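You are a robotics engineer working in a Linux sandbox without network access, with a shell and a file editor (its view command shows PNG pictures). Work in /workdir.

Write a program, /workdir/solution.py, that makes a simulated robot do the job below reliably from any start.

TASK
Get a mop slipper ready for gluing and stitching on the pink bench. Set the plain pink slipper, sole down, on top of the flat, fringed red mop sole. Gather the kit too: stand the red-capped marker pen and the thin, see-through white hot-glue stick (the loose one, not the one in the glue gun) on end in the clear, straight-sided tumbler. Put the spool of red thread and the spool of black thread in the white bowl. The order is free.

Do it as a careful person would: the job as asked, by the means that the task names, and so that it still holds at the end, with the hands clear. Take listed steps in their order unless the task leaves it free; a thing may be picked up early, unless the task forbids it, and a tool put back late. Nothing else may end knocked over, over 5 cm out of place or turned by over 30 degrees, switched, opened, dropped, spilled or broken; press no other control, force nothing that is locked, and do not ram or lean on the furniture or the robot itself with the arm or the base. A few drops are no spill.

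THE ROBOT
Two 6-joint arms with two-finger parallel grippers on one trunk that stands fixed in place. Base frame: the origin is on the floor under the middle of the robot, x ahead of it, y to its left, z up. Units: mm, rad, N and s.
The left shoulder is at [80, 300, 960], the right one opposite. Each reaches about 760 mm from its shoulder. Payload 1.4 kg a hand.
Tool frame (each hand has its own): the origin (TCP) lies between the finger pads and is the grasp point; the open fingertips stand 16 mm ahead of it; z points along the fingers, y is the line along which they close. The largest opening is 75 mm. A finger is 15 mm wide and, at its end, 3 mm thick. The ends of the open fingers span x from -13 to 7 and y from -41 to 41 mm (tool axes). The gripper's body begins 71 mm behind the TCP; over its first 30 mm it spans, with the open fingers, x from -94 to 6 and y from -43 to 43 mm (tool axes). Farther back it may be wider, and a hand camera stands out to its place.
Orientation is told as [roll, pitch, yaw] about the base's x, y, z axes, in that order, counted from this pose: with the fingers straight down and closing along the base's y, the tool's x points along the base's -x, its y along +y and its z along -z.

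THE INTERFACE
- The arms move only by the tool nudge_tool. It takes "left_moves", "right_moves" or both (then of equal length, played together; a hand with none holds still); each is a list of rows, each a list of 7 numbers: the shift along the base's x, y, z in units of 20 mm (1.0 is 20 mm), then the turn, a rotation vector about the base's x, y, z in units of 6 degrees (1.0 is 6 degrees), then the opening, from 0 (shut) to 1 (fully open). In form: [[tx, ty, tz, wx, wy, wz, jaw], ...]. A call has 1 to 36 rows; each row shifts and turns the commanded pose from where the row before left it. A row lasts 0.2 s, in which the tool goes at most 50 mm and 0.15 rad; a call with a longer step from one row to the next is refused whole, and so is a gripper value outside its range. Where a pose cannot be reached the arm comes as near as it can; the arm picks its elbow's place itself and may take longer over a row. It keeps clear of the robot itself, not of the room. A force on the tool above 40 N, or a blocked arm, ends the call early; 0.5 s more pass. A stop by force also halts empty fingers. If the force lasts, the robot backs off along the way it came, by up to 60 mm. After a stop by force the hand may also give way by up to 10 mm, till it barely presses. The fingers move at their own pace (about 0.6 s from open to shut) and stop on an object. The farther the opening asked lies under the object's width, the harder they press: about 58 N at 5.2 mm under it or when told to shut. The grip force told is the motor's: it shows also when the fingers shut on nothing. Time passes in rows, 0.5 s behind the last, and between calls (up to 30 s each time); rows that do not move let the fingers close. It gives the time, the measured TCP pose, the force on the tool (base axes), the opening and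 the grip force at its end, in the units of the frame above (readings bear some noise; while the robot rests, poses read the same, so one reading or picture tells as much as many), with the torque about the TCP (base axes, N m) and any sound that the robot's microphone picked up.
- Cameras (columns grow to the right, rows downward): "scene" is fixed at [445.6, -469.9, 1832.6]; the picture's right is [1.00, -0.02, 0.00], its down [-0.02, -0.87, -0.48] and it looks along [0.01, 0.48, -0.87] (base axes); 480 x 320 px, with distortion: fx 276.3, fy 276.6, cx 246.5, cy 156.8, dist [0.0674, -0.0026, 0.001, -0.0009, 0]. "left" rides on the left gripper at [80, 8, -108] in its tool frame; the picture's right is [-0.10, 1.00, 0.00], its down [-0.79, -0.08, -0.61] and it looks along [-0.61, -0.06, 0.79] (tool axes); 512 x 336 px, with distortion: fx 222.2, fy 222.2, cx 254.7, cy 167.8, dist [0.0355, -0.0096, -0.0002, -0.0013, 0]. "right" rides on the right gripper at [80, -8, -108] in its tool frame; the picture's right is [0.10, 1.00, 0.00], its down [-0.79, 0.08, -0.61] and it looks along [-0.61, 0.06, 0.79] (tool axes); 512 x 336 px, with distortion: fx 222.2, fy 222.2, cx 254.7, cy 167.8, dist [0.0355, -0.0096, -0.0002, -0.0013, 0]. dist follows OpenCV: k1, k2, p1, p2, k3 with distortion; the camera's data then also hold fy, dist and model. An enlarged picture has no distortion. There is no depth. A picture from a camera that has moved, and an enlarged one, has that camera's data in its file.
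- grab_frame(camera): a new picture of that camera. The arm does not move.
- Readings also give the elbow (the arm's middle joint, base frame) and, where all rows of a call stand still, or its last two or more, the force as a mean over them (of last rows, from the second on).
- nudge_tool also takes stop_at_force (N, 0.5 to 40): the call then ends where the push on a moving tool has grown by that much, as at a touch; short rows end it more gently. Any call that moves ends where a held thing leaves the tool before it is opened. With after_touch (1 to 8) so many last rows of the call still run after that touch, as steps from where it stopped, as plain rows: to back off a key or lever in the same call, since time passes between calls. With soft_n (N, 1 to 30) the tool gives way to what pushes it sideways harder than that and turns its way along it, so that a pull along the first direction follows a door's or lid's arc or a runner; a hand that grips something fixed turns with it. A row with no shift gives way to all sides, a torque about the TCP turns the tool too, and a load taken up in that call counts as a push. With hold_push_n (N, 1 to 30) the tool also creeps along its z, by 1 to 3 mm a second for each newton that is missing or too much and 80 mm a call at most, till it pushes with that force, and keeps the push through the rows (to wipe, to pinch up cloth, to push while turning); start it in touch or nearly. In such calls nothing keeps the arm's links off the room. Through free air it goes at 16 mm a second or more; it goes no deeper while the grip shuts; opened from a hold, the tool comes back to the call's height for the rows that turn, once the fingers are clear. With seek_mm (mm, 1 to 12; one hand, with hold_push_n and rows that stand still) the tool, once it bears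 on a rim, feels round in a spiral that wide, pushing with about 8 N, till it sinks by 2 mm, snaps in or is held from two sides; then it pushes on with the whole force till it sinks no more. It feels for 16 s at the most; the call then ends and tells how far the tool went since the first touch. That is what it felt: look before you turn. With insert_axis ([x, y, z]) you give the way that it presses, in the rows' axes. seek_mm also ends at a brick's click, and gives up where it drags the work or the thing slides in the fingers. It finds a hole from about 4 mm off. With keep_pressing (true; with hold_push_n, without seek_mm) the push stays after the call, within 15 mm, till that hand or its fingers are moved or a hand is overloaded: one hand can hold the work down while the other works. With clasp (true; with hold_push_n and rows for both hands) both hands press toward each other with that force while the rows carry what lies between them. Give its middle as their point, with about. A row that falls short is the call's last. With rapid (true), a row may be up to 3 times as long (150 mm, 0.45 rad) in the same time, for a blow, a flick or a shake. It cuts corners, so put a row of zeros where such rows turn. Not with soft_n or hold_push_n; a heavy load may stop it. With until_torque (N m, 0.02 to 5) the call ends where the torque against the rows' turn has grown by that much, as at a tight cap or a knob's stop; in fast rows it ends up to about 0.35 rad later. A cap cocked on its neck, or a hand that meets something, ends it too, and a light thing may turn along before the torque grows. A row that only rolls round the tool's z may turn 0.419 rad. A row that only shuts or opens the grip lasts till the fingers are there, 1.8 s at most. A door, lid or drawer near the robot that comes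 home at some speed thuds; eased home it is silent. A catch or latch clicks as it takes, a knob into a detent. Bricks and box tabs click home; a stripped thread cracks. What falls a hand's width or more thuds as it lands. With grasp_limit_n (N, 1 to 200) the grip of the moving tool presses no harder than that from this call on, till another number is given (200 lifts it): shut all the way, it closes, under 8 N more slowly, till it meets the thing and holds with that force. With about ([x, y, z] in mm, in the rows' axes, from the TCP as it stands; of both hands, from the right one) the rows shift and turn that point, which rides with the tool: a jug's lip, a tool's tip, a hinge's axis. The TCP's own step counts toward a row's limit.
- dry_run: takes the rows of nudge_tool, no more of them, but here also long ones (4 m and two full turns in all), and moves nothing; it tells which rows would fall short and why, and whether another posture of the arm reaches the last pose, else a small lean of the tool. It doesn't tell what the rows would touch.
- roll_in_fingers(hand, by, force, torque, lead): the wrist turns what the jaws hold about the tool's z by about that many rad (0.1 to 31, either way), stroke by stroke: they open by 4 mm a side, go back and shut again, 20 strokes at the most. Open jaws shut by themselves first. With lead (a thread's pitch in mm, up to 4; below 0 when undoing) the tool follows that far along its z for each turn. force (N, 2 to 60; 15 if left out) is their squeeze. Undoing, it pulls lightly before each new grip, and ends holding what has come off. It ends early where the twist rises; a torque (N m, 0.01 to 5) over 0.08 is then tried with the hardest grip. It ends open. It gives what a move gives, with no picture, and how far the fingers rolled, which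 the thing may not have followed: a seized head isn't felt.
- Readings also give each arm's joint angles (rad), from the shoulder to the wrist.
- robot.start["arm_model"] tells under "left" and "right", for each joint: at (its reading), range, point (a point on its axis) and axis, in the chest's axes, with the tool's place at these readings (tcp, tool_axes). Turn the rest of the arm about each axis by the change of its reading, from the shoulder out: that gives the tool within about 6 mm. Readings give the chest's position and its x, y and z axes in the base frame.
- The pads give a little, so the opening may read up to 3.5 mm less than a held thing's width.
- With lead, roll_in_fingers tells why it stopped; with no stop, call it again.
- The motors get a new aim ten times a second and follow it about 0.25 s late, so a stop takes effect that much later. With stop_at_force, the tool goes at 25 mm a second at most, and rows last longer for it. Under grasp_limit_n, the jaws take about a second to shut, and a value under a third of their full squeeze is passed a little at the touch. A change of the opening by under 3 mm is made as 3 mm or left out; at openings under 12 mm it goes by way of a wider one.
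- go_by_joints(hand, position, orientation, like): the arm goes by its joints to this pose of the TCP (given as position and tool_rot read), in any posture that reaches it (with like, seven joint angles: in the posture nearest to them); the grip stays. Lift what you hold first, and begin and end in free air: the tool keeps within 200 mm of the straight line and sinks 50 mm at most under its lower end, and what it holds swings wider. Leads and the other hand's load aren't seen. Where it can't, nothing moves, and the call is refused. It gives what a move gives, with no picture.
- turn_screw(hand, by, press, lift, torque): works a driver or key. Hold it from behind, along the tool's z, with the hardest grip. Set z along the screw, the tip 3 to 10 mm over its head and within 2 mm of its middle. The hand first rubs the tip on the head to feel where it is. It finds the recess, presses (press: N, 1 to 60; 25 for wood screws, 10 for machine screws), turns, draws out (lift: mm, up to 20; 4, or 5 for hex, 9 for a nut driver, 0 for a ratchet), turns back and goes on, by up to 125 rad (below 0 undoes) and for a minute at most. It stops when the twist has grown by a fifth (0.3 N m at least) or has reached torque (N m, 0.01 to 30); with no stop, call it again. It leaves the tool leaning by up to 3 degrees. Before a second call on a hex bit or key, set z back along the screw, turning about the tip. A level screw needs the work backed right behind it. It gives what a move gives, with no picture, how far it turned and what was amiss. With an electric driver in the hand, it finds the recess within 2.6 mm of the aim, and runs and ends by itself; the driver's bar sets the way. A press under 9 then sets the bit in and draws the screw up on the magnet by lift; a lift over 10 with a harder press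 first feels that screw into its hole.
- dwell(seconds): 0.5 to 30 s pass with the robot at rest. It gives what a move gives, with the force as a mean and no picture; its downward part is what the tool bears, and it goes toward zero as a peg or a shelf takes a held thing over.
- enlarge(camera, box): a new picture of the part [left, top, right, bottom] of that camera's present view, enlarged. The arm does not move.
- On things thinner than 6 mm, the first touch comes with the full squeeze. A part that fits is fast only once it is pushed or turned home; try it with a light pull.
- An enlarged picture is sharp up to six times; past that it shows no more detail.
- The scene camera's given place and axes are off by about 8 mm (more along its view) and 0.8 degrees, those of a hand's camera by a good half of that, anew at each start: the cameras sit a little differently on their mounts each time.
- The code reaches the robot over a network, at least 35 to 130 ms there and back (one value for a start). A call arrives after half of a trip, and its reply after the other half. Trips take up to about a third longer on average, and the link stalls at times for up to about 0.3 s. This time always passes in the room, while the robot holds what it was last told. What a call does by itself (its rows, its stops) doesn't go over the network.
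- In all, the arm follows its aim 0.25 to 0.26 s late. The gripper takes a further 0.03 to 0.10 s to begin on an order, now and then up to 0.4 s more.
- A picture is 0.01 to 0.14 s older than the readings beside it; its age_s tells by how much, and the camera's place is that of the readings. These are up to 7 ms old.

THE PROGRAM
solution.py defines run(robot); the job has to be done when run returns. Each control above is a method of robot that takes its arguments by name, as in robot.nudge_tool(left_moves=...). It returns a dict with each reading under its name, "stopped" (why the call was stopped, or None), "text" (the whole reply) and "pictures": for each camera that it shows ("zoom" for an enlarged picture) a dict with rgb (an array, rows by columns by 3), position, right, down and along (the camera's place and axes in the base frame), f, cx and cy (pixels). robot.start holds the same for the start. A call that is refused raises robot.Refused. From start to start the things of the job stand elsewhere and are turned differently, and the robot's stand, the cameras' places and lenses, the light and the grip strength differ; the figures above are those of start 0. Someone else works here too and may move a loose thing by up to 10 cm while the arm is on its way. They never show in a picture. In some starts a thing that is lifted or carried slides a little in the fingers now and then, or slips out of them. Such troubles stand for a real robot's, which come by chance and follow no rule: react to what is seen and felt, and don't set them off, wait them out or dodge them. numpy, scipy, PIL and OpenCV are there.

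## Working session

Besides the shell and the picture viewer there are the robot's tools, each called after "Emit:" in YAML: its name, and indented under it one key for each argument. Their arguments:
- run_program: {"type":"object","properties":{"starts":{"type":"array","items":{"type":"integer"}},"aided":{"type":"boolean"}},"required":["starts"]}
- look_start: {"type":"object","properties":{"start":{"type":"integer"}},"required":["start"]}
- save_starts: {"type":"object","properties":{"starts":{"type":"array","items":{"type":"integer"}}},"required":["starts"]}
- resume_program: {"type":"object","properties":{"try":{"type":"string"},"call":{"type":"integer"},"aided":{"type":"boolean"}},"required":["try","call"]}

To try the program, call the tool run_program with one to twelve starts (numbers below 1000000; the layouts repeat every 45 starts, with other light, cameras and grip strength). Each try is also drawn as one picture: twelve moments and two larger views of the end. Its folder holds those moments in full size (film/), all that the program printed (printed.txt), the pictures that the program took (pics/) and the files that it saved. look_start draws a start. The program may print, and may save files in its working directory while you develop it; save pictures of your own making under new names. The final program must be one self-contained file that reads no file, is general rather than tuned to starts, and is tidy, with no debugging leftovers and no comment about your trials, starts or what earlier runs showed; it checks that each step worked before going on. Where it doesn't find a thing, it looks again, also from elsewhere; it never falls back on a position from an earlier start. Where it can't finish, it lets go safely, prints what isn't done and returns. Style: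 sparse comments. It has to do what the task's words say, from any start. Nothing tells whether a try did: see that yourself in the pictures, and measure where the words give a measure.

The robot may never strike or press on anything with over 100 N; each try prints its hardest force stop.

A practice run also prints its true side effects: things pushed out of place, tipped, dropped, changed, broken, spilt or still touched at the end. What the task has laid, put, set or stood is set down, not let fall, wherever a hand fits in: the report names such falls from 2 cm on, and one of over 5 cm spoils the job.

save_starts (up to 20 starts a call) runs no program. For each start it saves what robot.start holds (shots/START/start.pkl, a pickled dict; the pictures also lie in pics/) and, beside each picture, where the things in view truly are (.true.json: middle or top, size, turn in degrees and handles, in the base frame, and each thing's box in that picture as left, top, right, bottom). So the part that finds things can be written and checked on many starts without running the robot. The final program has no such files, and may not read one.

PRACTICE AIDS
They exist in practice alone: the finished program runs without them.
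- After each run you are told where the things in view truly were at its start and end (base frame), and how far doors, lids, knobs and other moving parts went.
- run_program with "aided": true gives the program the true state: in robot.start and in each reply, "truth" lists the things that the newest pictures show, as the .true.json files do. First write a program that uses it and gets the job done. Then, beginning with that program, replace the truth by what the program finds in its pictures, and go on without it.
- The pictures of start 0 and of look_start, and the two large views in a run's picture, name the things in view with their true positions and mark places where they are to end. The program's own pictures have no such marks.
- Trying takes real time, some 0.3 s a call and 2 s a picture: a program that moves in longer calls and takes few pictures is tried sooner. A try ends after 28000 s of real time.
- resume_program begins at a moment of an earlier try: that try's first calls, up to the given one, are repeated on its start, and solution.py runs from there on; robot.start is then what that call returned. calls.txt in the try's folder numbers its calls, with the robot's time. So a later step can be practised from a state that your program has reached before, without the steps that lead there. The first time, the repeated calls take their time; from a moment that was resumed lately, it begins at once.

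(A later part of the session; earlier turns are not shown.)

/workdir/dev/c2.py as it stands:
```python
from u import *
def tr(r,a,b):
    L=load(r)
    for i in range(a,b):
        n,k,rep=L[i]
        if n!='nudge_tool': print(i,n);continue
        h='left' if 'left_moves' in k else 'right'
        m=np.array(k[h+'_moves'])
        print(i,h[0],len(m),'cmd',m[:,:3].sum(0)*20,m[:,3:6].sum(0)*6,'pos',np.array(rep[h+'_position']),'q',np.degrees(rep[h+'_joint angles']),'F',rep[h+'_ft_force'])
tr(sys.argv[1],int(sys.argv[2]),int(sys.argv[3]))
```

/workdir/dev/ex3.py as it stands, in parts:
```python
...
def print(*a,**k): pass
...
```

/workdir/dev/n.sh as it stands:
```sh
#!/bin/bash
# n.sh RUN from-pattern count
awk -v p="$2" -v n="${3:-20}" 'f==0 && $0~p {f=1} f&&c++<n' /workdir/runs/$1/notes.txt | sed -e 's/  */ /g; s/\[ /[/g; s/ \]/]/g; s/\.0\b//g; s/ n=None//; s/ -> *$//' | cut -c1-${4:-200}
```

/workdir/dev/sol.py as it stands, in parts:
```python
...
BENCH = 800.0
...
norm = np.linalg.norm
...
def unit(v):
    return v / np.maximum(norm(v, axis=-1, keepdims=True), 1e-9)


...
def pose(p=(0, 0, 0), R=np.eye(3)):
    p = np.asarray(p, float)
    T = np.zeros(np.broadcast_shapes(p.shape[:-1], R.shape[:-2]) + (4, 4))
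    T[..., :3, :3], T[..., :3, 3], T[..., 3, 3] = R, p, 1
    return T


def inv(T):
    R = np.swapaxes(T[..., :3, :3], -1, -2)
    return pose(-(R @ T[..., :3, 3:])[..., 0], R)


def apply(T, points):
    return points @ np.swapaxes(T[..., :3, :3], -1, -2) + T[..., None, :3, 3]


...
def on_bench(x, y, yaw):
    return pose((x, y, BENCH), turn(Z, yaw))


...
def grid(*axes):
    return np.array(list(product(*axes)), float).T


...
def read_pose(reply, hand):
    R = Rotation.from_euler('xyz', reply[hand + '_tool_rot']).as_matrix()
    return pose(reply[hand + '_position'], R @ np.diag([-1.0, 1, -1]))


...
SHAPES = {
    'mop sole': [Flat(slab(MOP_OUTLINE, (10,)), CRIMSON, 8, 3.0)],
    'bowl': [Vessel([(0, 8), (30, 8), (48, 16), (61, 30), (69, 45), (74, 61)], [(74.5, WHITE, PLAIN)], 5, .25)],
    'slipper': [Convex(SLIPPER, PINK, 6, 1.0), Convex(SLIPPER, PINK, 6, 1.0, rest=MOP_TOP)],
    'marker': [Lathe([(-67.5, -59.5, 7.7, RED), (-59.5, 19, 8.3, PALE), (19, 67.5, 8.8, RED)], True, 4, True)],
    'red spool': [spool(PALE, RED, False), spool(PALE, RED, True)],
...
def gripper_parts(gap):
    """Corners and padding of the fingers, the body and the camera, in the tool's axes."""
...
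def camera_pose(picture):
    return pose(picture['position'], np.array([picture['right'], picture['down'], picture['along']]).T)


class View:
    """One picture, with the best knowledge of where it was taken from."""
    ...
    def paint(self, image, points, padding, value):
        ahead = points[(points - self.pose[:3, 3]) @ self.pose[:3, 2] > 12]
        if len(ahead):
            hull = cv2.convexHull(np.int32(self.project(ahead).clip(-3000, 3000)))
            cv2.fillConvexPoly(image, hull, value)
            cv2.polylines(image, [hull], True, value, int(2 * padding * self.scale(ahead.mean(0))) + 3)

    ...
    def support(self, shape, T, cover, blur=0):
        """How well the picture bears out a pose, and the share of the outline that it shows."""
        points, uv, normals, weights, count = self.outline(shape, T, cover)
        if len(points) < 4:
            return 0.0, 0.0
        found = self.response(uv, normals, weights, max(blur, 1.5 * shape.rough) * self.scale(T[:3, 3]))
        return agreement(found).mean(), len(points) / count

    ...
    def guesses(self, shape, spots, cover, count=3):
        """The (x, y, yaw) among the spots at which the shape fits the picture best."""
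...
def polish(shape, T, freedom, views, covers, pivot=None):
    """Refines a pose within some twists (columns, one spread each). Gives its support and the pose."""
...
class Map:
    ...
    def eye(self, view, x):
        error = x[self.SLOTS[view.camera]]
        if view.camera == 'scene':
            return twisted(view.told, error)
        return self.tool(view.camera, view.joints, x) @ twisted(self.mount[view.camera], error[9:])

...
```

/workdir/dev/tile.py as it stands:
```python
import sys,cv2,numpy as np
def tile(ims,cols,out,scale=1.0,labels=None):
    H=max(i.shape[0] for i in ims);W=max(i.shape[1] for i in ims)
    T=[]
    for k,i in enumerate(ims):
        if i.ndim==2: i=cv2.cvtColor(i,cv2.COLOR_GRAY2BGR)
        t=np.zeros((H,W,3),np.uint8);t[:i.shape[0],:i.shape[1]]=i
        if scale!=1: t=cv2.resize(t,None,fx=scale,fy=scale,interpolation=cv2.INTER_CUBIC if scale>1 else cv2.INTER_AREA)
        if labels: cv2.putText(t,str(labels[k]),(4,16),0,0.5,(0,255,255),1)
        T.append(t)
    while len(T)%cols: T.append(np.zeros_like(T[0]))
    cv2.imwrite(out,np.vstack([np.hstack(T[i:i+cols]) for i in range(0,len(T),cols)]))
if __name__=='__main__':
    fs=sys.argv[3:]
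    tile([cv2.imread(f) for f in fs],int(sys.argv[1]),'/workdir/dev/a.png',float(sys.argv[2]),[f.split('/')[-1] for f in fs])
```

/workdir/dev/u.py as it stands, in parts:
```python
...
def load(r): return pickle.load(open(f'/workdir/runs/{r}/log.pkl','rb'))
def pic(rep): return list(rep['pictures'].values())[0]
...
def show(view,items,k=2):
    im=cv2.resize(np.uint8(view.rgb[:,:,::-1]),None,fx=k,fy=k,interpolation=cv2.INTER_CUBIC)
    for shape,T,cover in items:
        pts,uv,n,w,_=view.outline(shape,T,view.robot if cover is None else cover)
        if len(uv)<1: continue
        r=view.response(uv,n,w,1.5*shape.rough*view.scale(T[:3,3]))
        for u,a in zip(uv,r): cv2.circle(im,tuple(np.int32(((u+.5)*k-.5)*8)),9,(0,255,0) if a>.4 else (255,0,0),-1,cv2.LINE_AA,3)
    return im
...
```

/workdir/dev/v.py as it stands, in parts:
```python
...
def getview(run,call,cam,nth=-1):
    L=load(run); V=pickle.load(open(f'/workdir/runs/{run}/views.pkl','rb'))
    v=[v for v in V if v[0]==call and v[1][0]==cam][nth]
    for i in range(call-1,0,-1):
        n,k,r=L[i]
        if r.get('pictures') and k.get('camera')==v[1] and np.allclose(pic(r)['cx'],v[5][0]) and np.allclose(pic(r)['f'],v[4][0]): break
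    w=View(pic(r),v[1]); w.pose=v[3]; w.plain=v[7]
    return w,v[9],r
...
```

```bash
cd /workdir/dev && python3 s.py 016; ./n.sh 016_start16 '.' 400 190 | grep -vE " go | travel |fuse " | head -70
```

```text
016_start9     OK  | sl  5/  -1/0 sp 23/ 0 sp 21/ 0 ma  9/90/9 gl 14/78/8 | t397 cpu 55  ['stopped in row 4 (right hand): the held '] 
016_start16    BAD spool,marker pen,glue stick | sl  1/  -1/0 sp 277/ 0 sp 19/ 0 ma 194/0/0 gl 151/0/0 | t479 cpu 107  ['something is in the way', 'something is in the way', 'something is in the way', 'something is in the way', 'something is in the way', 'something is in the way', 'something is in the way'] Not done: the red spool is not in its place (bowl).; Not done: the glue stick is not in it
016_start18    BAD slipper,spool | sl 474/  12/0 sp 178/ 0 sp 20/ 0 ma  7/90/9 gl 21/96/8 | t535 cpu 105  ['stopped in row 4 (left hand): the force ', 'stopped in row 3 (left hand): the force ', 'stopped in row 6 (left hand): the force ', 'the red spool has gone', 'the red spool has gone', 'the red spool has gone', 'the red spool has gone', 'the fingers missed the red spool', 'the marker has gone'] Not done: the slipper is not in its place (mop sole).; Not done: the red spool is not in i
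016_start39    OK  | sl  2/  -3/0 sp 18/ 0 sp 22/ 0 ma  9/90/9 gl? | t370 cpu 65   
016_start41    OK  | sl  7/  -1/0 sp 14/ 0 sp 20/ 0 ma 12/90/9 gl? | t341 cpu 63   
 14 search [mop sole,inf] -> [0.95,S,[540.8 457. 800.]] 
 14 search [bowl,inf] -> [0.97,S,[542.4 64.2 800.]] 
 14 search [slipper,inf] -> [0.84,S,[605. 222.5 800.]] 
 14 search [marker,inf] -> [0.80,lying,[604.3 -328.4 800.]] 
 14 search [red spool,inf] -> [0.96,S,[720.4 -141.3 800.]] 
 14 search [black spool,inf] -> [0.81,S,[682.3 -34.3 800.]] 
 14 search [tumbler,inf] -> [0.00,None,None] 
 14 search [glue stick,inf] -> [0.96,lying,[493.6 -121.6 800.]] 
 20 fuse_fingertips [75.00] -> True [-4.4 1.2 -0.3]
 20 search [glue stick,140] -> [0.50,lying,[436. -74.9 800.]] 
 20 search [tumbler,inf] -> [0.00,None,None] 
 20 search [glue stick,280] -> [0.52,lying,[457.8 33.2 800.]] 
 27 fuse_fingertips [75.00] -> True [-5.1 0.5 -1.8]
 27 search [tumbler,inf] -> [0.00,None,None] 
 27 search [glue stick,280] -> [0.69,lying,[484.6 -143.2 800.]] 
 28 survey []
 left [0.1 -0. 0. -1.7 0.3 -1.2] [0.2 0.1 -0.1 -3.8 1.5 0.4]
 right [0.2 0.1 0.1 0.7 1. -0.5] [0.3 0.9 -0.2 -5.1 0.4 -1.]
 mop s [536.2 449.8 -89.3] bowl [536.2 52.3 0.] slipp [599.6 213.3 0.3] marke [597.9 -354.1 -164.9] red s [714.9 -158. 0.] black [676.6 -48.4 0.] glue [484.6 -143.2 72.4]
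 36 search [tumbler,inf] -> [0.00,None,None] 
 36 look_around []
 38 search [glue stick,140] -> [0.51,lying,[483.9 -156.4 800.]] 
 38 search [tumbler,inf] -> [0.00,None,None] 
 40 search [tumbler,inf] -> [0.00,None,None] 
 42 search [tumbler,inf] -> [0.00,None,None] 
 44 search [glue stick,140] -> [0.49,lying,[442.6 -61.7 800.]] 
 44 search [tumbler,inf] -> [0.00,None,None] 
 46 search [tumbler,inf] -> [0.00,None,None] 
 48 search [tumbler,inf] -> [0.00,None,None] 
 50 search [tumbler,inf] -> [0.00,None,None] 
 53 search [tumbler,inf] -> [0.00,None,None] 
 55 search [tumbler,inf] -> [0.00,None,None] 
 57 search [tumbler,inf] -> [0.00,None,None] 
 59 search [tumbler,inf] -> [0.00,None,None] 
 61 search [tumbler,inf] -> [0.00,None,None] 
 63 search [tumbler,inf] -> [0.00,None,None] 
 65 search [tumbler,inf] -> [0.00,None,None] 
 66 find [tumbler]
 74 search [tumbler,inf] -> [0.00,None,None] 
 74 search [glue stick,280] -> [0.97,lying,[484.5 -141.2 800.]] 
 74 look_around []
 74 find [glue stick]
 74 taking [left,slipper,False] -> Move(c2.2 p[584.1 211.4 851.2] pitch21 gap75) 
 74 choose -> [left,slipper,direct] 
 74 taking [left,slipper,False] -> Move(c2.2 p[584.1 211.4 851.2] pitch21 gap75) 
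 77 search [slipper,25] -> [0.75,S,[599.1 212.7 800.]] 
 77 look [left,slipper]
 77 taking [left,slipper,False] -> Move(c2.7 p[584.2 211.5 851.2] pitch21 gap75) 
 78 approach [left,slipper,f,70] -> Move(c2.7 p[584.2 211.5 851.2] pitch21 gap75) 
 81 search [slipper,25] -> [0.74,S,[599.6 213.1 800.]] 
 81 look [left,slipper]
 81 last_look [left,slipper,Move(c2.7 p[584.2 211.5 851.2] pitch21 gap75)] -> [584.4 211.5 851.2] 
 89 set_jaw [0] -> gap 38.4 at [585.4 212. 850.]
 90 take [left,slipper,False]
 93 search [mop sole,25] -> [0.76,S,[537.4 448.2 800.]] 
 93 look [left,mop sole]
 94 approach [left,mop sole,f,45] -> Move(c0.5 p[535.5 463.1 866.] pitch21 gap75) 
 97 search [mop sole,25] -> [0.79,S,[537. 447.9 800.]] 
 97 look [left,mop sole]
 97 last_look [left,mop sole,Move(c0.5 p[535.5 463.1 866.] pitch21 gap75)] -> [535.6 463. 866.] 
 99 set_jaw [75] -> gap 75 at [534.4 463.5 867.1]
100 let_go [left,75,mop sole]
100 set_down [left,slipper,False]
100 deliver [left,slipper,False]
101 withdraw [left]
102 in_place [slipper,scene] -> True 
102 taking [right,red spool,False] -> Move(c1.1 p[711.1 -160.2 830.7] pitch48 gap64) 
102 choose -> [right,red spool,direct] 
102 taking [right,red spool,False] -> Move(c1.1 p[711.1 -160.2 830.7] pitch48 gap64) 
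103 set_jaw [64] -> gap 63.9 at [234.8 -300.4 975.5]
```

```bash
cd /workdir/dev && ./n.sh 016_start18 'survey' 75 210
```

```text
 28 survey []
 left [-0.3 0.1 0. 3.4 -2.8 3.3] [-0. -0.5 0.3 -8.6 -0.6 2.8]
 right [-0. 0.1 0. 1.5 -0.3 1.6] [-0.1 0.4 0.5 0.8 -2.4 -2.3]
 mop s [703. 418.4 20.3] bowl [590. 28.6 0.] slipp [650.2 209.7 -0.1] marke [526.4 -275. 67.] red s [779.5 9.2 0.] black [636.4 -86.8 0.] tumbl [776.5 -183.3 0.] glue [534.8 -114.6 132.7]
 28 taking [left,slipper,False] -> Move(c0.7 p[631.3 209.8 849.8] pitch40 gap75) 
 28 choose -> [left,slipper,direct] 
 28 taking [left,slipper,False] -> Move(c0.7 p[631.3 209.8 849.8] pitch40 gap75) 
 29 travel [left,[631.3 209.8 919.8]] -> err [-1. -0.5 -9.2] gap 75 
 31 fuse [left] -> mop s:[0.88,0.47] bowl:[1.00,0.29] slipp:[0.89,0.61] red s:[0.91,1.00] 
 31 fuse [scene] -> mop s:[1.00,0.59] bowl:[0.99,0.66] slipp:[0.87,0.89] marke:[0.95,0.12] red s:[1.00,1.00] black:[0.87,1.00] tumbl:[1.00,0.26] glue :[0.96,0.52] 
 31 search [slipper,25] -> [0.81,S,[650.1 209.7 800.]] 
 31 look [left,slipper]
 31 taking [left,slipper,False] -> Move(c0.8 p[631.3 209.8 849.8] pitch40 gap75) 
 33 go [[631.3 209.8 919.8]] -> err [1.5 0.3 3.] F [-4.2, 0, -3.4] gap 75 n=2 
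 33 approach [left,slipper,f,70] -> Move(c0.8 p[631.3 209.8 849.8] pitch40 gap75) 
 34 go [[631.3 209.8 889.3]] -> err [0.1 0.8 0.5] F [-1.4, -0.4, 1.3] gap 75 n=2 
 36 fuse [left] -> mop s:[0.74,0.48] bowl:[1.00,0.27] slipp:[0.76,0.60] red s:[0.90,1.00] 
 36 fuse [scene] -> mop s:[1.00,0.59] bowl:[1.00,0.68] slipp:[0.88,0.87] marke:[0.95,0.12] red s:[1.00,1.00] black:[0.87,1.00] tumbl:[1.00,0.26] glue :[0.96,0.52] 
 36 search [slipper,25] -> [0.77,S,[650.1 209.7 800.]] 
 36 look [left,slipper]
 36 last_look [left,slipper,Move(c0.8 p[631.3 209.8 849.8] pitch40 gap75)] -> [631.3 209.8 849.8] 
 39 go [[631.3 209.8 889.3]] -> err [0.1 -0.5 0.3] F [-4.5, 0.3, -1.1] gap 75 n=1.2 
 42 go [[631.3 209.8 849.8],7] -> err [0.9 0.4 1.9] F [-4.5, 0.9, 2.8] gap 75 n=2 
 43 set_jaw [0] -> gap 64.5 at [633.1 210.1 852.4]
 44 go [[633.1 210.1 897.4],10] -> err [-4.5 -0.3 -9.6] F [10.4, -1.5, -1.8] gap 37.9 TRUE [644, 214, 865] foot 818 tilt 5 yaw -1 d=[-1.5 4.1 -10.8]
 44 take [left,slipper,False]
 45 travel [left,[687.2 412.7 913.4]] -> err [-3. 1.2 -2.9] gap 34.5 TRUE [692, 431, 887] foot 843 tilt 4 yaw 20 d=[-8.5 11. -12.2]
 47 fuse [left]
 47 fuse [scene] -> mop s:[0.95,0.63] red s:[1.00,0.95] 
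 47 look [left,mop sole]
 48 go [[687.2 412.8 913.4]] -> err [0.3 0.6 1.5] F [3.5, 0.6, 1.5] gap 34.5 n=2 TRUE [695, 430, 890] foot 848 tilt 3 yaw 20 d=[-9. 10.6 -13.9]
 48 approach [left,mop sole,f,45] -> Move(c0 p[687.2 412.8 868.4] pitch40 gap75) 
 50 go [[687.2 412.8 880.4],12] -> err [0.4 0.3 -3.4] F [3.8, 1.4, -0.9] gap 34.5 n=1.5 TRUE [697, 429, 854] foot 816 tilt 2 yaw 19 d=[-6.6 9.9 -11.3]
 52 fuse [left]
 52 fuse [scene] -> mop s:[0.97,0.70] red s:[1.00,0.95] 
 52 look [left,mop sole]
 52 last_look [left,mop sole,Move(c0 p[687.2 412.8 868.4] pitch40 gap75)] -> [687.2 412.8 868.4] 
 53 STOPPED stopped in row 4 (left hand): the force on the tool passed its limit at 40 N (the readings are from after the stop); the commanded pose is now the measured one
 53 SETBACK in go stopped in row 4 (left hand): the force on the tool passed its limit at 40 N (the readings are from after the stop); the commanded pose is now the measured one
 54 STOPPED stopped in row 3 (left hand): the force on the tool passed its limit at 40 N (the readings are from after the stop); the commanded pose is now the measured one
 54 SETBACK in go stopped in row 3 (left hand): the force on the tool passed its limit at 40 N (the readings are from after the stop); the commanded pose is now the measured one
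 55 STOPPED stopped in row 6 (left hand): the force on the tool passed its limit at 40 N (the readings are from after the stop); the commanded pose is now the measured one
 55 SETBACK in go stopped in row 6 (left hand): the force on the tool passed its limit at 40 N (the readings are from after the stop); the commanded pose is now the measured one
 56 go [[688.5 429.8 847.9],7] -> err [7.6 7.3 18.8] F [-0.9, 1, 4.4] gap 34.5 TRUE [710, 451, 852] foot 813 tilt 3 yaw 19 d=[-2.8 6.5 -4.8]
 57 set_jaw [48.50] -> gap 49.1 at [695.7 435.3 863.7]
 58 go [[695.7 435.3 928.7],12] -> err [-4.6 -5.2 -14.4] F [-5.3, -1.1, -4.9] gap 49.1 
 58 let_go [left,48.50]
 59 travel [left,[235. 300. 975.]] -> err [-0.5 -3.4 -0.] gap 49.1 
 59 withdraw [left]
 60 fuse [scene] -> mop s:[0.20,0.67] slipp:[-0.03,1.00] red s:[1.00,0.95] 
 60 search [mop sole,140] -> [0.84,S,[717. 410.7 800.]] 
 60 fuse [scene] -> mop s:[1.00,0.64] slipp:[-0.05,1.00] red s:[1.00,0.95] 
 60 search [slipper,140] -> [0.00,None,None] 
 60 in_place [slipper,scene] -> False 
 68 fuse [scene] -> bowl:[1.00,0.47] marke:[0.81,1.00] black:[0.85,1.00] tumbl:[0.87,1.00] glue :[0.98,0.57] 
 68 fuse [scene] -> bowl:[1.00,1.00] marke:[0.81,1.00] red s:[0.99,0.95] black:[0.87,1.00] tumbl:[0.86,1.00] glue :[1.00,0.57] 
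 68 fuse [scene] -> mop s:[1.00,0.27] bowl:[1.00,1.00] marke:[0.79,1.00] red s:[1.00,1.00] black:[0.85,1.00] glue :[1.00,0.55] 
 68 fuse [scene] -> mop s:[1.00,0.73] bowl:[1.00,0.46] 
 68 fuse [scene] -> bowl:[1.00,0.23] marke:[0.82,1.00] red s:[1.00,0.27] black:[0.85,1.00] tumbl:[0.86,1.00] glue :[0.99,0.40] 
 68 fuse [scene] -> bowl:[1.00,1.00] marke:[0.80,1.00] red s:[0.99,1.00] black:[0.86,1.00] tumbl:[0.86,1.00] glue :[0.98,0.55] 
 68 fuse [scene] -> mop s:[0.99,0.53] bowl:[1.00,1.00] red s:[1.00,1.00] black:[0.85,1.00] tumbl:[0.87,1.00] glue :[1.00,0.52] 
 68 fuse [scene] -> mop s:[1.00,1.00] red s:[0.99,1.00] 
 68 search [slipper,280] -> [0.36,S,[473.6 319.9 800.]] 
 68 look_around []
 69 travel [left,[400. 250. 995.]] -> err [-1.4 -1.8 -3.5] gap 49.1 
 70 fuse [left] -> mop s:[0.98,0.52] bowl:[1.00,0.41] marke:[0.84,0.42] black:[0.90,0.32] glue :[0.80,1.00] 
 70 search [slipper,280] -> [0.32,rest,[717. 364.6 800.]] 
 70 in_place [slipper,left] -> False 
 71 travel [left,[480. 170. 990.]] -> err [-1.4 -0.8 -2.2] gap 49.1 
 72 fuse [left] -> mop s:[0.97,0.72] bowl:[0.69,0.94] red s:[1.00,0.36] black:[0.79,0.68] glue :[0.77,0.43] 
 72 search [slipper,280] -> [0.50,S,[645.1 536.8 800.]] 
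 72 in_place [slipper,left] -> False 
 73 travel [left,[490. 360. 990.]] -> err [-1.3 -2.1 -6.4] gap 49.1 
 74 fuse [left] -> mop s:[0.53,0.80] bowl:[1.00,0.65] black:[0.89,0.32] glue :[0.68,0.50] 
 74 search [slipper,280] -> [0.38,S,[740.3 253.7 800.]] 
```

```bash
cd /workdir/dev && python3 c2.py 016_start18 39 60; python3 - <<'E'
from u import *
L=load('016_start18')
for i in range(52,58): print(i,L[i][2].get('left_finger_gap'),L[i][2].get('left_finger_force'),L[i][2].get('left_moment'),L[i][2].get('stopped'))
E
K=1 C=2 python3 v.py 016_start18 36l 47l 52l 52s 70l 60s
```

```text
39 l 10 cmd [ -2.34   2.47 -46.74] [0.63 0.47 0.42] pos [631.2 213.  866.9] q [ 8.82 43.89  0.   78.32 13.92 93.39 10.43] F [-3.0, 0.4, 1.7]
40 l 3 cmd [-1.25 -5.05 -5.1 ] [ 0.05  0.29 -0.6 ] pos [631.5 210.2 865.5] q [ 9.11 44.12  0.   78.38 13.58 93.28 10.43] F [-3.1, 1.2, 2.4]
41 l 2 cmd [-3.11 -1.25 -3.68] [ 0.19  1.14 -0.25] pos [631.4 209.6 864.3] q [ 9.22 44.18  0.   78.38 13.52 93.28 10.31] F [-4.5, 0.9, 2.8]
42 l 2 cmd [0. 0. 0.] [0. 0. 0.] pos [632.3 209.5 865.1] q [ 9.22 44.29  0.   78.21 13.52 93.39 10.31] F [3.5, 0.3, 3.0]
43 l 8 cmd [ 6.79 -1.13 71.29] [-0.49 -2.92  0.  ] pos [627.7 209.2 900.8] q [ 9.28 42.11  0.   72.71 22.69 93.51 10.08] F [10.4, -1.5, -1.8]
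44 l 13 cmd [ 54.79 215.45   6.49] [ 0.16 -0.74 21.34] pos [684.4 421.6 923.9] q [-10.71  59.42   0.    37.3   38.62  93.91  10.89] F [-8.5, -2.7, -2.5]
45 enlarge
46 grab_frame
47 l 2 cmd [ 4.57 -5.82  7.32] [-0.11 -1.39 -1.09] pos [688.1 418.2 928.6] q [-10.49  59.82   0.    35.92  38.79  93.51  11.  ] F [3.5, 0.6, 1.5]
48 l 6 cmd [ -1.03  -1.56 -44.11] [ 0.04  2.96 -0.36] pos [689.5 418.5 892.7] q [-10.49  62.22   0.    38.5   35.52  93.51  10.6 ] F [1.7, 0.6, 1.3]
49 l 2 cmd [-0.88 -0.19  8.46] [ 0.12 -0.48  0.43] pos [688.8 417.9 890.8] q [-10.43  62.11   0.    39.02  35.29  93.68  10.71] F [3.8, 1.4, -0.9]
50 enlarge
51 grab_frame
52 l 4 cmd [-0.24 -0.74 -8.59] [-0.68 -0.18 -0.16] pos [687.2 421.3 890.3] q [-10.6   61.71   0.    39.88  34.89  94.19  10.71] F [-5.2, -0.4, -1.0]
53 l 7 cmd [-0.43 -0.1  49.72] [ 0.53 -2.53  0.  ] pos [685.2 425.1 888.3] q [-10.77  61.19   0.    41.42  33.92  94.6   10.49] F [-2.1, -0.9, -1.5]
54 l 8 cmd [ -1.39  -0.26 -40.52] [-0.13  0.67  0.  ] pos [689.1 438.  886.2] q [-11.4   60.5    0.    44.52  29.22  96.2    9.63] F [2.8, 1.3, 0.8]
55 l 7 cmd [ -1.37  -0.27 -33.09] [-0.13  0.67  0.  ] pos [696.4 445.4 881.4] q [-11.69  60.1    0.    48.13  22.92  97.     9.28] F [-0.9, 1.0, 4.4]
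56 l 2 cmd [0. 0. 0.] [0. 0. 0.] pos [696.4 441.4 877.7] q [-11.57  60.5    0.    47.9   23.2   96.37   9.63] F [-1.2, -0.1, 2.4]
57 l 10 cmd [ 7.29  1.44 97.73] [ 1.26 -5.38  0.01] pos [691.8 434.7 929.3] q [-11.17  58.61   0.    39.59  33.8   95.8    9.8 ] F [-5.3, -1.1, -4.9]
58 l 27 cmd [-463.43 -141.04   26.82] [ -9.08  46.19 -21.25] pos [234.8 295.6 975.5] q [ -2.18 -15.53   0.   118.37  73.11  86.57   1.32] F [1.4, 0.4, 1.0]
59 enlarge
52 34.5 33.4 [0.04, -0.01, 0.0] stopped in row 4 (left hand): the force on the tool passed its limit at 40 N (the readings are from after the stop); the commanded pose is now the measured one
53 34.1 27.9 [0.02, -0.03, 0.03] stopped in row 3 (left hand): the force on the tool passed its limit at 40 N (the readings are from after the stop); the commanded pose is now the measured one
54 34.4 29.4 [0.02, -0.04, 0.04] stopped in row 6 (left hand): the force on the tool passed its limit at 40 N (the readings are from after the stop); the commanded pose is now the measured one
55 34.5 29.1 [0.02, 0.13, -0.01] None
56 49.1 5.2 [0.06, 0.03, 0.01] None
57 49.1 5.3 [0.03, -0.1, 0.03] None
```

View /workdir/dev/a.png

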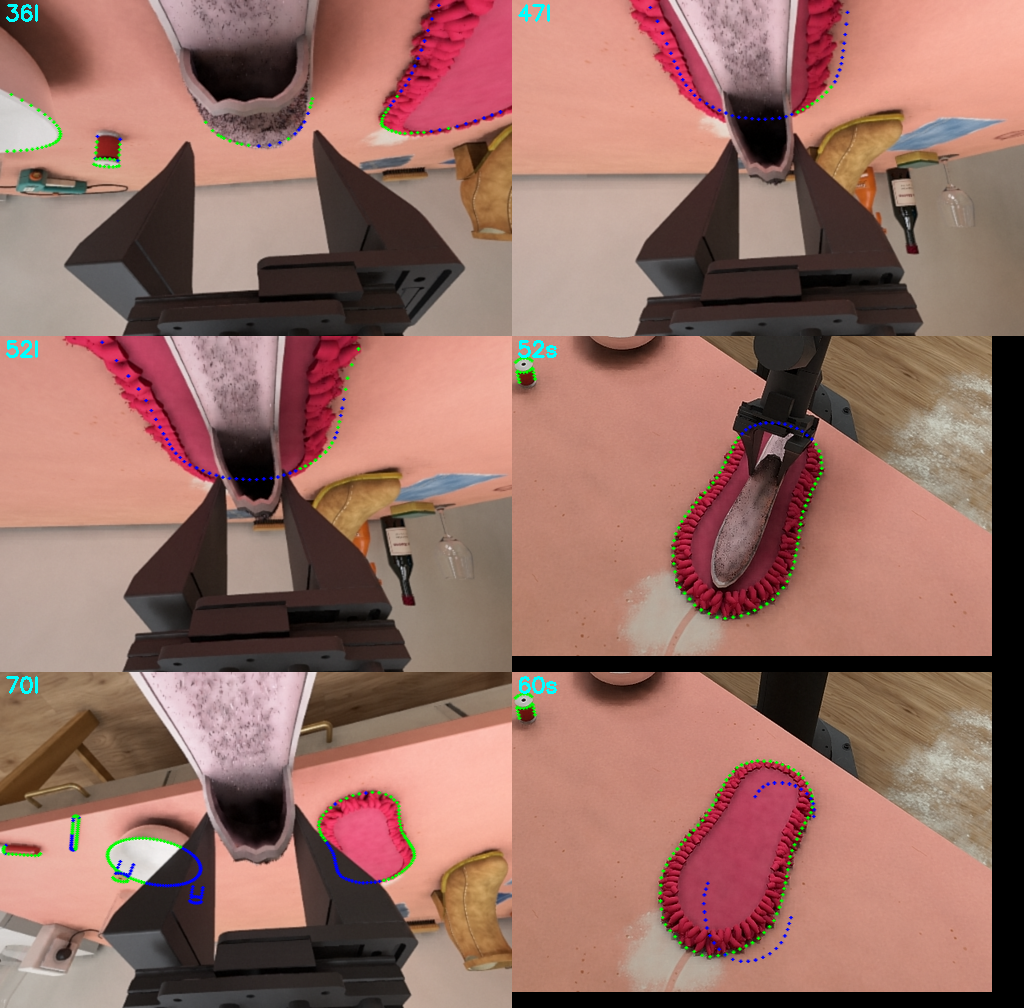

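```bash
cd /workdir/dev && grep -h "set_jaw \[0\]" ../runs/01[4-6]_*/notes.txt | awk '{print $6}' | sort -n | tr '\n' ' '; cat > w5.py <<'E'
from u import *
from v import getview
run='016_start16'
V=pickle.load(open(f'/workdir/runs/{run}/views.pkl','rb'))
L=load(run)
ims=[]
T=on_bench(633,-165,0)
for call,cam,n in [(36,'s',1),(36,'s',5),(40,'r',-1),(38,'r',-1)]:
    w,things,r=getview(run,call,cam,n)
    sh=SHAPES['tumbler'][0]
    print(w.support(sh,T,w.robot), w.guesses(sh,grid(np.arange(420,860,3.),np.arange(-570,640,3.),(BENCH,)).T,w.robot), w.pose[:3,3])
    ims.append(cv2.resize(show(w,[(sh,T,None)],1),(512,336)))
cv2.imwrite('a.png',np.vstack([np.hstack(ims[:2]),np.hstack(ims[2:])]))
E
python3 w5.py
```

```text
0.0 0.0 0.0 0.0 0.0 0.0 0.0 0.0 0.2 0.5 4.8 5.6 5.6 5.7 5.7 5.7 5.7 5.8 5.8 5.8 5.8 5.8 5.9 5.9 5.9 6.0 6.0 6.0 6.0 6.0 6.1 6.1 6.1 6.1 9.0 10.9 11.5 14.0 15.6 15.7 15.7 15.8 15.8 15.9 15.9 16.0 16.0 16.0 16.0 16.0 16.0 16.0 16.0 17.2 19.1 19.2 19.4 19.4 19.4 19.5 19.5 19.5 19.5 24.8 25.7 25.8 26.0 26.0 26.0 26.0 26.1 26.1 26.1 26.2 26.2 26.2 26.3 26.4 26.4 26.4 26.5 26.5 26.5 26.5 26.5 26.5 26.6 26.6 26.6 26.6 26.6 26.7 26.7 26.7 26.7 26.8 26.8 26.9 26.9 26.9 26.9 26.9 26.9 27.0 27.0 36.0 36.4 36.8 37.1 37.2 37.6 37.7 37.7 37.8 37.8 38.1 38.4 38.5 39.0 39.1 39.2 39.6 39.7 40.6 43.7 49.0 58.2 60.0 61.9 63.4 64.5 64.8 (0.0, 0.0) [array([   0.4,  636. , -162. ,    0. ])] [ 996.76  795.   1484.27]
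(0.0, 0.0) [array([   0.46,  636.  , -162.  ,    0.  ])] [ 996.76  795.03 1484.21]Traceback (most recent call last):
  File "/workdir/dev/w5.py", line 9, in <module>
    w,things,r=getview(run,call,cam,n)
               ~~~~~~~^^^^^^^^^^^^^^^^
  File "/workdir/dev/v.py", line 5, in getview
    v=[v for v in V if v[0]==call and v[1][0]==cam][nth]
      ~~~~~~~~~~~~~~~~~~~~~~~~~~~~~~~~~~~~~~~~~~~~~^^^^^
IndexError: list index out of range
```

View /workdir/dev/a.png

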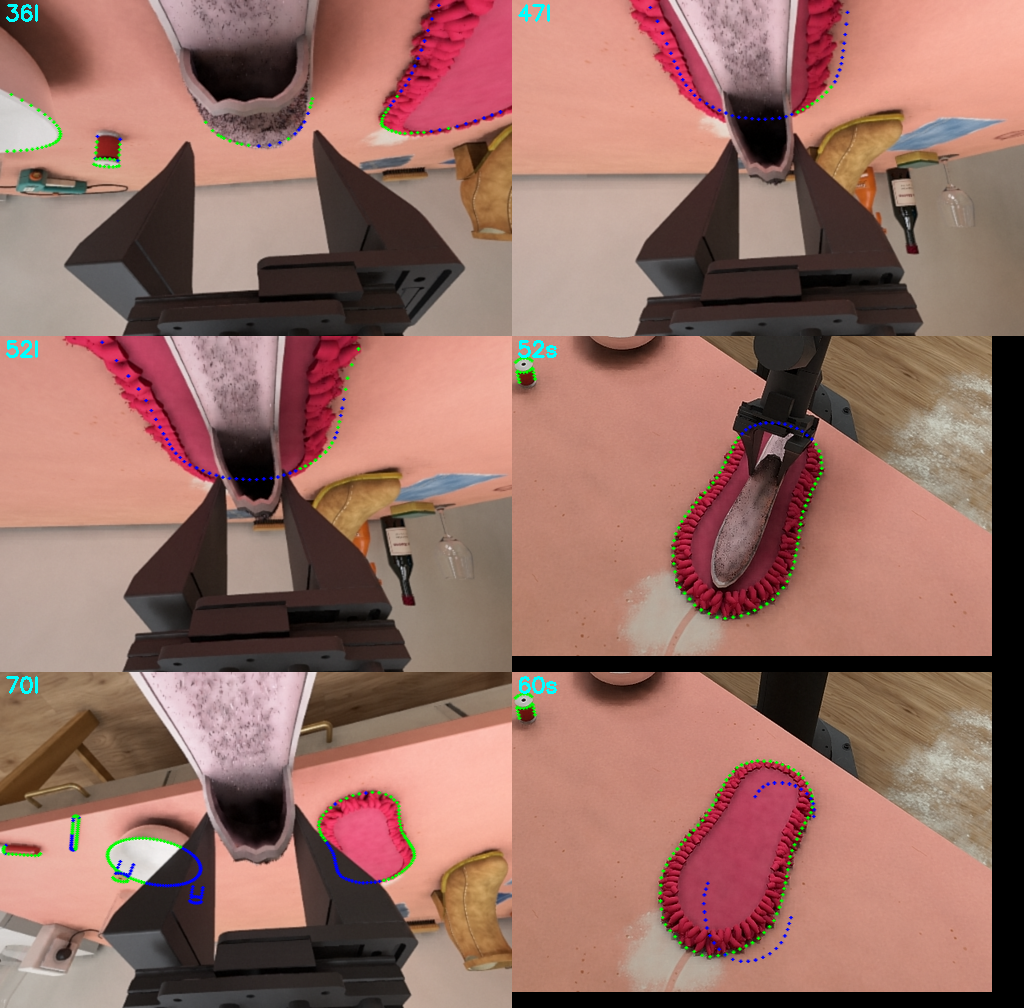

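```bash
cd /workdir/dev && cat > w5.py <<'E'
from u import *
from v import getview
run='016_start16'
V=pickle.load(open(f'/workdir/runs/{run}/views.pkl','rb'))
print([(v[0],v[1][0]) for v in V][:60])
L=load(run)
ims=[]
T=on_bench(633,-165,0)
sh=SHAPES['tumbler'][0];sh.steepness=.1
for call,cam,n in [(36,'s',5),(53,'r',-1),(55,'r',-1),(57,'r',-1),(59,'r',-1),(61,'r',-1)]:
  try:
    w,things,r=getview(run,call,cam,n)
    e=w.pose[:3,3]-T[:3,3]
    print(call,w.support(sh,T,w.robot), w.guesses(sh,grid(np.arange(420,860,3.),np.arange(-570,640,3.),(BENCH,)).T,w.robot), w.pose[:3,3],(e[2]-110)/norm(e[:2]))
    ims.append(cv2.resize(show(w,[(sh,T,None)] if 0 else [],1),(512,336)))
  except IndexError: ims.append(np.zeros((336,512,3),np.uint8))
cv2.imwrite('a.png',np.vstack([np.hstack(ims[:2]),np.hstack(ims[2:4]),np.hstack(ims[4:])]))
for s in range(50):
    d=pickle.load(open(f'/workdir/shots/{s}/start.pkl','rb'));print(s,np.int32(d['pictures']['scene']['position']),end='; ')
E
python3 w5.py
```

```text
[(14, 's'), (14, 's'), (14, 's'), (14, 's'), (14, 's'), (14, 's'), (14, 's'), (14, 's'), (20, 'l'), (20, 'l'), (20, 'l'), (27, 'r'), (27, 'r'), (27, 'r'), (36, 's'), (36, 's'), (36, 's'), (36, 's'), (36, 's'), (36, 's'), (36, 's'), (36, 's'), (38, 'l'), (40, 'l'), (42, 'l'), (44, 'l'), (46, 'l'), (48, 'l'), (50, 'l'), (53, 'r'), (55, 'r'), (57, 'r'), (59, 'r'), (61, 'r'), (63, 'r'), (65, 'r'), (74, 's'), (74, 's'), (74, 's'), (74, 's'), (74, 's'), (74, 's'), (74, 's'), (74, 's'), (77, 'l'), (77, 's'), (81, 'l'), (81, 's'), (93, 'l'), (93, 's'), (97, 'l'), (97, 's'), (102, 's'), (106, 'r'), (106, 's'), (115, 's'), (118, 'r'), (118, 's'), (127, 's'), (130, 'r')]
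36 (np.float32(0.27872667), 1.0) [array([   0.46,  636.  , -162.  ,    0.  ])] [ 996.76  795.03 1484.21] 0.5593131413601888
53 (np.float32(0.14244173), 1.0) [array([   0.56,  636.  , -162.  ,    0.  ])] [ 302.46 -269.48 1081.92] 0.49591444419068215
55 (np.float32(0.018161671), 1.0) [array([   0.69,  636.  , -162.  ,    0.  ])] [ 366.65 -171.9  1057.1 ] 0.5520968617123805
57 (np.float32(0.033741184), 1.0) [array([   0.31,  822.  , -441.  ,    0.  ]), array([   0.25,  717.  , -411.  ,    0.  ])] [ 384.32 -393.74 1058.84] 0.4405152685283293
59 (np.float32(0.0012301775), 0.7558139534883721) [array([   0.6,  636. , -162. ,    0. ])] [ 395.92 -144.49 1051.41] 0.5942556282602437
61 (np.float32(-0.010347254), 0.6162790697674418) [array([   0.31,  840.  , -354.  ,    0.  ]), array([   0.26,  801.  , -324.  ,    0.  ])] [ 450.97 -196.17 1053.68] 0.7780222210610521
0 [ 445 -469 1832]; 1 [ 542 -857 1543]; 2 [ 887 -647 1712]; 3 [1019  712 1630]; 4 [1062  425 1752]; 5 [ 972 -721 2041]; 6 [ 770 -801 1561]; 7 [ 701 -613 1677]; 8 [ 979  635 1682]; 9 [ 166  904 2042]; 10 [ 778  663 1735]; 11 [ 564 -709 1686]; 12 [ 987 -664 2029]; 13 [ 163  522 1816]; 14 [ 837  843 2010]; 15 [ 560  805 1641]; 16 [1002  790 1491]; 17 [1103  272 1724]; 18 [1137  707 1577]; 19 [1111  644 1605]; 20 [ 668  713 1703]; 21 [1067  644 1529]; 22 [ 798  750 1656]; 23 [  918 -1001  1670]; 24 [ 756 -780 1579]; 25 [ 912  532 1734]; 26 [ 532  763 1650]; 27 [ 910  649 1647]; 28 [ 161  534 1774]; 29 [ 667  657 1762]; 30 [ 370  560 1801]; 31 [1052  387 1789]; 32 [ 626  513 1792]; 33 [ 239  524 1784]; 34 [ 852 -704 1528]; 35 [1117  351 1789]; 36 [ 913 -604 1685]; 37 [ 737 -745 1606]; 38 [ 893 -345 1814]; 39 [ 947  695 1663]; 40 [ 991 -968 1818]; 41 [1078  510 1656]; 42 [1106  612 1498]; 43 [1066  322 1781]; 44 [ 953  702 1639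]; 45 [ 467  825 1771]; 46 [ 829  587 1787]; 47 [ 945 -578 1746]; 48 [ 726  798 1698]; 49 [1056  662 1600]; 
```

View /workdir/dev/a.png

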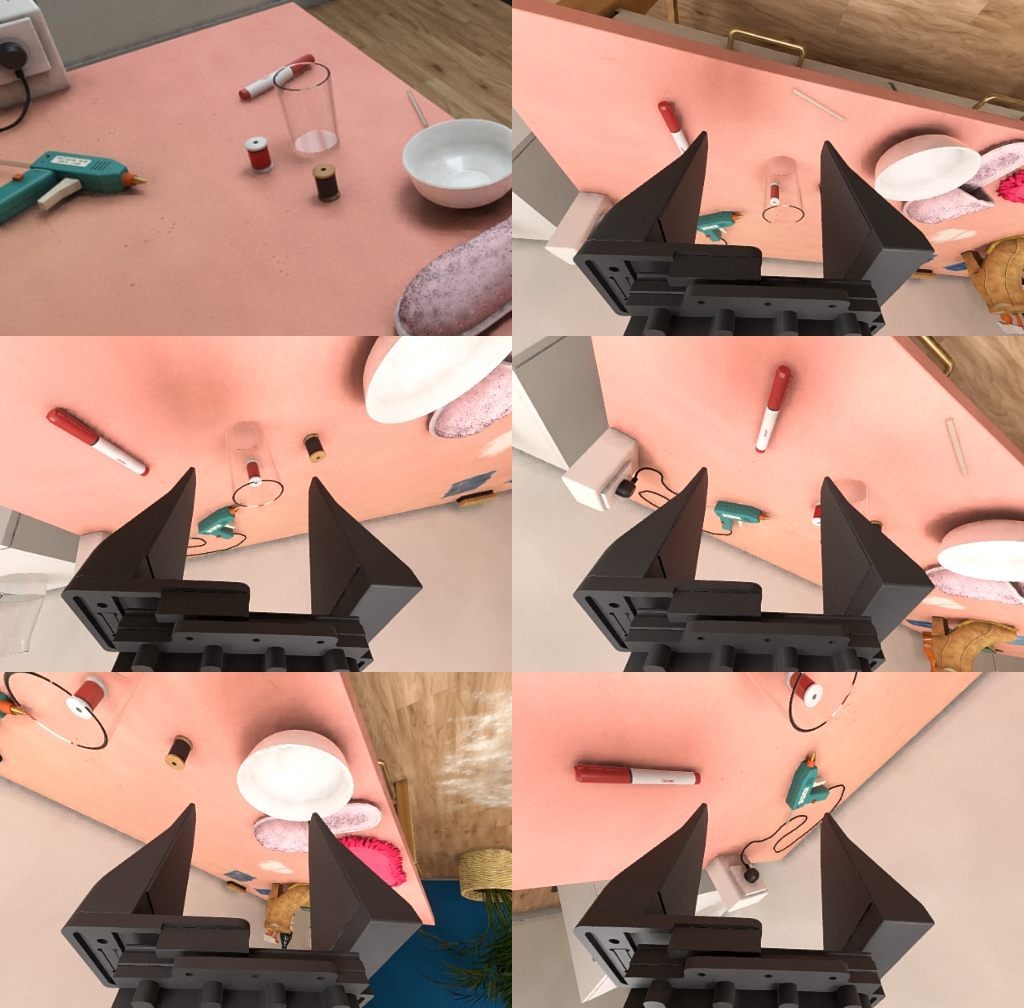

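```bash
cd /workdir/dev && cat > w6.py <<'E'
from u import *
import glob
from multiprocessing import Pool
sh=SHAPES['tumbler'][0];sh.steepness=.1
def views(run):
    L=load(run); V=pickle.load(open(f'/workdir/runs/{run}/views.pkl','rb'))
    for v in V:
        for i in range(v[0]-1,0,-1):
            n,k,r=L[i]
            if r.get('pictures') and k.get('camera')==v[1] and np.allclose(pic(r)['cx'],v[5][0]) and np.allclose(pic(r)['f'],v[4][0]) and (v[1]=='scene' or norm(np.array(pic(r)['position'])-v[3][:3,3])<25): break
        w=View(pic(r),v[1]); w.pose=v[3]; w.plain=v[7]
        yield v[0],w,v[9]
def one(run):
    cv2.setNumThreads(1)
    out=[]
    for call,w,things in views(run):
        if call>70: break
        x=things['tumbler'][1] if 'tumbler' in things else np.array([635,-162,0]) if run.endswith('start16') else None
        if x is None: continue
        T=on_bench(*x); e=w.pose[:3,3]-T[:3,3]; st=(e[2]-110)/norm(e[:2])
        if w.camera!='scene':
            for points,_ in gripper_parts(75)[:3]:
                w.paint(w.robot,apply(w.pose@inv(inv(read_pose(load(run)[0][2],w.camera))@camera_pose(load(run)[0][2]['pictures'][w.camera])),points),5,255)
        s0,share=w.support(sh,T,w.robot)
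        if share<.9: continue
        s,T2=polish(sh,T,np.eye(6)[:,[0,1,5]]*[15,15,0],[w],[w.robot])
        d=(T2-T)[:2,3]; u=unit(e[:2])
        out.append((run,call,w.camera[0],st,norm(e),s0,s,d@u,d@[-u[1],u[0]]))
    return out
if __name__=='__main__':
    runs=[d.split('/')[-1] for d in sorted(glob.glob('/workdir/runs/01[456]_*'))]
    A=sum(Pool(2).map(one,runs),[])
    for cam in ('s','lr'):
        for a,b in ((0,.3),(.3,.4),(.4,.5),(.5,.6),(.6,.7),(.7,.85),(.85,1.1),(1.1,9)):
            B=np.array([r[3:] for r in A if r[2] in cam and a<=r[3]<b])
            if len(B): print(cam,a,b,len(B),'dist %.0f'%B[:,1].mean(),'support',np.percentile(B[:,3],[0,25,50,100]),'toward %.1f+-%.1f across %.1f+-%.1f'%(B[:,4].mean(),B[:,4].std(),B[:,5].mean(),B[:,5].std()))
    for r in A:
        if r[2]=='s' and r[6]<.7: print(r[0],r[1],np.array(r[3:]))
E
time python3 w6.py
```

```text
s 0.5 0.6 10 dist 1235 support [-0.01  0.27  0.48  0.52] toward 4.8+-6.0 across -0.1+-0.3
s 0.6 0.7 7 dist 1356 support [0.37 0.67 0.68 0.77] toward -0.0+-0.0 across 0.0+-0.0
s 0.7 0.85 23 dist 1288 support [0.29 0.69 0.77 0.78] toward 0.1+-0.3 across 0.0+-0.1
s 0.85 1.1 41 dist 1368 support [0.79 0.83 0.84 0.89] toward -0.0+-0.0 across -0.0+-0.0
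s 1.1 9 34 dist 1050 support [0.82 0.86 0.89 0.89] toward -0.0+-0.0 across 0.0+-0.0
lr 0 0.3 15 dist 705 support [0.   0.01 0.05 0.19] toward 2.0+-6.2 across 0.2+-2.7
lr 0.3 0.4 13 dist 514 support [-0.    0.19  0.2   0.3 ] toward -0.4+-3.6 across 0.9+-1.4
lr 0.4 0.5 6 dist 414 support [0.23 0.28 0.42 0.54] toward -0.4+-1.8 across 0.5+-0.8
lr 0.5 0.6 6 dist 394 support [0.43 0.47 0.56 0.62] toward -1.3+-1.1 across -0.1+-0.8
lr 0.6 0.7 2 dist 375 support [0.59 0.59 0.59 0.6 ] toward -0.4+-0.1 across 0.2+-0.0
014_start3 68 [   0.73 1259.68    0.62    0.56    0.02    0.04]
015_start15 14 [   0.62 1448.02    0.75    0.67    0.     -0.01]
015_start15 14 [   0.61 1436.38    0.76    0.68    0.02    0.03]
015_start19 14 [   0.64 1342.72    0.78    0.69    0.01   -0.  ]
015_start19 14 [   0.64 1341.98    0.77    0.69   -0.04    0.06]
015_start19 14 [   0.64 1341.86    0.75    0.67   -0.08   -0.03]
015_start19 68 [   0.65 1342.16    0.41    0.37   -0.04    0.1 ]
015_start22 14 [   0.71 1369.71    0.76    0.67   -0.01    0.  ]
015_start22 14 [   0.7  1362.77    0.75    0.66   -0.06    0.09]
015_start22 14 [   0.7  1363.36    0.75    0.67    0.07   -0.01]
015_start22 65 [   0.71 1364.11    0.38    0.34    1.08    0.28]
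015_start22 69 [   0.7  1363.82    0.31    0.29    1.28    0.24]
016_start16 14 [   0.57 1234.38   -0.02   -0.01    1.01    0.74]
016_start16 14 [   0.56 1241.18   -0.02    0.19   11.05   -0.51]
016_start16 14 [   0.56 1241.17   -0.02    0.47   13.4    -0.4 ]
016_start16 14 [   0.56 1241.37   -0.01    0.2    10.48   -0.35]
016_start16 14 [   0.56 1241.46   -0.02    0.49   13.49   -0.18]
016_start16 36 [   0.56 1231.24    0.59    0.52   -0.16   -0.03]
016_start16 36 [   0.56 1230.83    0.57    0.51   -0.12    0.01]
016_start16 36 [   0.56 1230.73    0.52    0.47   -0.07   -0.11]
016_start16 36 [   0.56 1230.82    0.57    0.51   -0.29    0.11]
016_start16 36 [   0.56 1230.82    0.54    0.49   -0.37   -0.07]
real	0m22.291s
user	0m20.321s
sys	0m22.541s
```

```bash
cd /workdir/dev && ./n.sh 016_start18 'choose -> .*red spool' 150 200 | grep -vE "fuse \[scene\] -> .*marke.*black|taking.*glue" | head -90; for r in 39 41; do ./n.sh 016_start$r 'draw\]' 22 200 | grep -v taking; done
```

```text
138 choose -> [left,red spool,draw] 
138 drawing [left,red spool] -> Move(c13.6 p[748.9 -9.1 844.9] pitch72 gap0) [-29.4 40.4 0.]
139 set_jaw [0] -> gap 0 at [233.1 300.1 974.8]
140 travel [left,[748.9 -9.1 894.9]] -> err [0.8 -1. 4.5] gap 0 
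142 fuse [left] -> red s:[0.86,1.00] 
142 fuse [scene] -> bowl:[1.00,0.13] red s:[0.98,1.00] tumbl:[1.00,0.49] 
142 search [red spool,25] -> [0.87,S,[763.8 -13. 800.]] 
142 look [left,red spool]
142 drawing [left,red spool] -> Move(c15.2 p[749. -9.2 844.9] pitch72 gap0) [-29.4 40.4 0.]
143 go [[749. -9.2 894.9]] -> err [-0.5 -1. 0.8] F [-0.1, 0.8, 2.1] gap 0 n=2 
143 approach [left,red spool,f,50] -> Move(c15.2 p[749. -9.2 844.9] pitch72 gap0) 
144 go [[749. -9.2 862.9]] -> err [-0.4 -0.1 -1.8] F [-5.8, 1.9, 0.7] gap 0 n=2 
146 fuse [left] -> red s:[0.81,0.33] 
146 fuse [scene] -> bowl:[0.99,0.05] red s:[0.97,0.73] tumbl:[0.98,0.76] 
146 search [red spool,25] -> [0.82,S,[763.7 -13.1 800.]] 
146 look [left,red spool]
146 last_look [left,red spool,Move(c15.2 p[749. -9.2 844.9] pitch72 gap0)] -> [749. -9.4 844.9] 
148 go [[717.7 31.5 876.2],12] -> err [-1.1 0.3 -1.1] F [7.3, -3.6, -1.5] gap 0 
148 draw [left,red spool]
149 set_jaw [14.00] -> gap 14 at [716.3 31.9 874.3]
150 go [[716.3 31.9 924.3],12] -> err [-0.2 0.1 -3.6] F [-0.3, -0.9, -1.9] gap 14 
151 travel [left,[235. 300. 975.]] -> err [-2.9 -0.3 3.4] gap 14 
118 choose -> [right,red spool,draw] 
118 drawing [right,red spool] -> Move(c1.1 p[707.2 -224.4 846.5] pitch66 gap0) [6.5 -49.6 0.]
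119 set_jaw [0] -> gap 0 at [234.8 -302. 975.5]
120 travel [right,[707.2 -224.4 896.5]] -> err [-1. 1. 0.5] gap 0 
122 fuse [right] -> red s:[0.89,1.00] 
122 fuse [scene] -> bowl:[1.00,0.59] marke:[0.81,0.24] red s:[0.98,1.00] tumbl:[0.98,0.76] 
122 look [right,red spool]
122 drawing [right,red spool] -> Move(c2.6 p[706.9 -224.8 846.5] pitch66 gap0) [6.5 -49.6 0.]
124 go [[706.9 -224.8 896.5]] -> err [0.4 0.4 0.] F [-2.7, 0.8, -1.7] gap 0 n=2 
124 approach [right,red spool,f,50] -> Move(c2.6 p[706.9 -224.8 846.5] pitch66 gap0) 
125 go [[706.9 -224.8 864.5]] -> err [0.8 0.4 2.8] F [-2.6, 0.1, 1.3] gap 0 n=2 
127 fuse [right] -> red s:[0.99,0.33] 
127 fuse [scene] -> bowl:[1.00,0.59] marke:[0.87,0.34] red s:[0.92,0.77] tumbl:[0.96,0.58] 
127 look [right,red spool]
127 last_look [right,red spool,Move(c2.6 p[706.9 -224.8 846.5] pitch66 gap0)] -> [706.8 -225.2 846.5] 
129 go [[713.3 -275.6 886.9],12] -> err [-0.9 -0. 1.] F [-1.1, 0.6, -2.6] gap 0 
129 draw [right,red spool]
130 set_jaw [14.00] -> gap 14 at [712.8 -275.7 890.6]
131 travel [right,[235. -300. 975.]] -> err [-1.1 -0.4 1.1] gap 14 
131 withdraw [right]
132 fuse [scene] -> bowl:[1.00,1.00] tumbl:[0.97,1.00] 
132 in_place [red spool,scene] -> False awk: warning: escape sequence `\]' treated as plain `]'
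awk: warning: escape sequence `\]' treated as plain `]'
```

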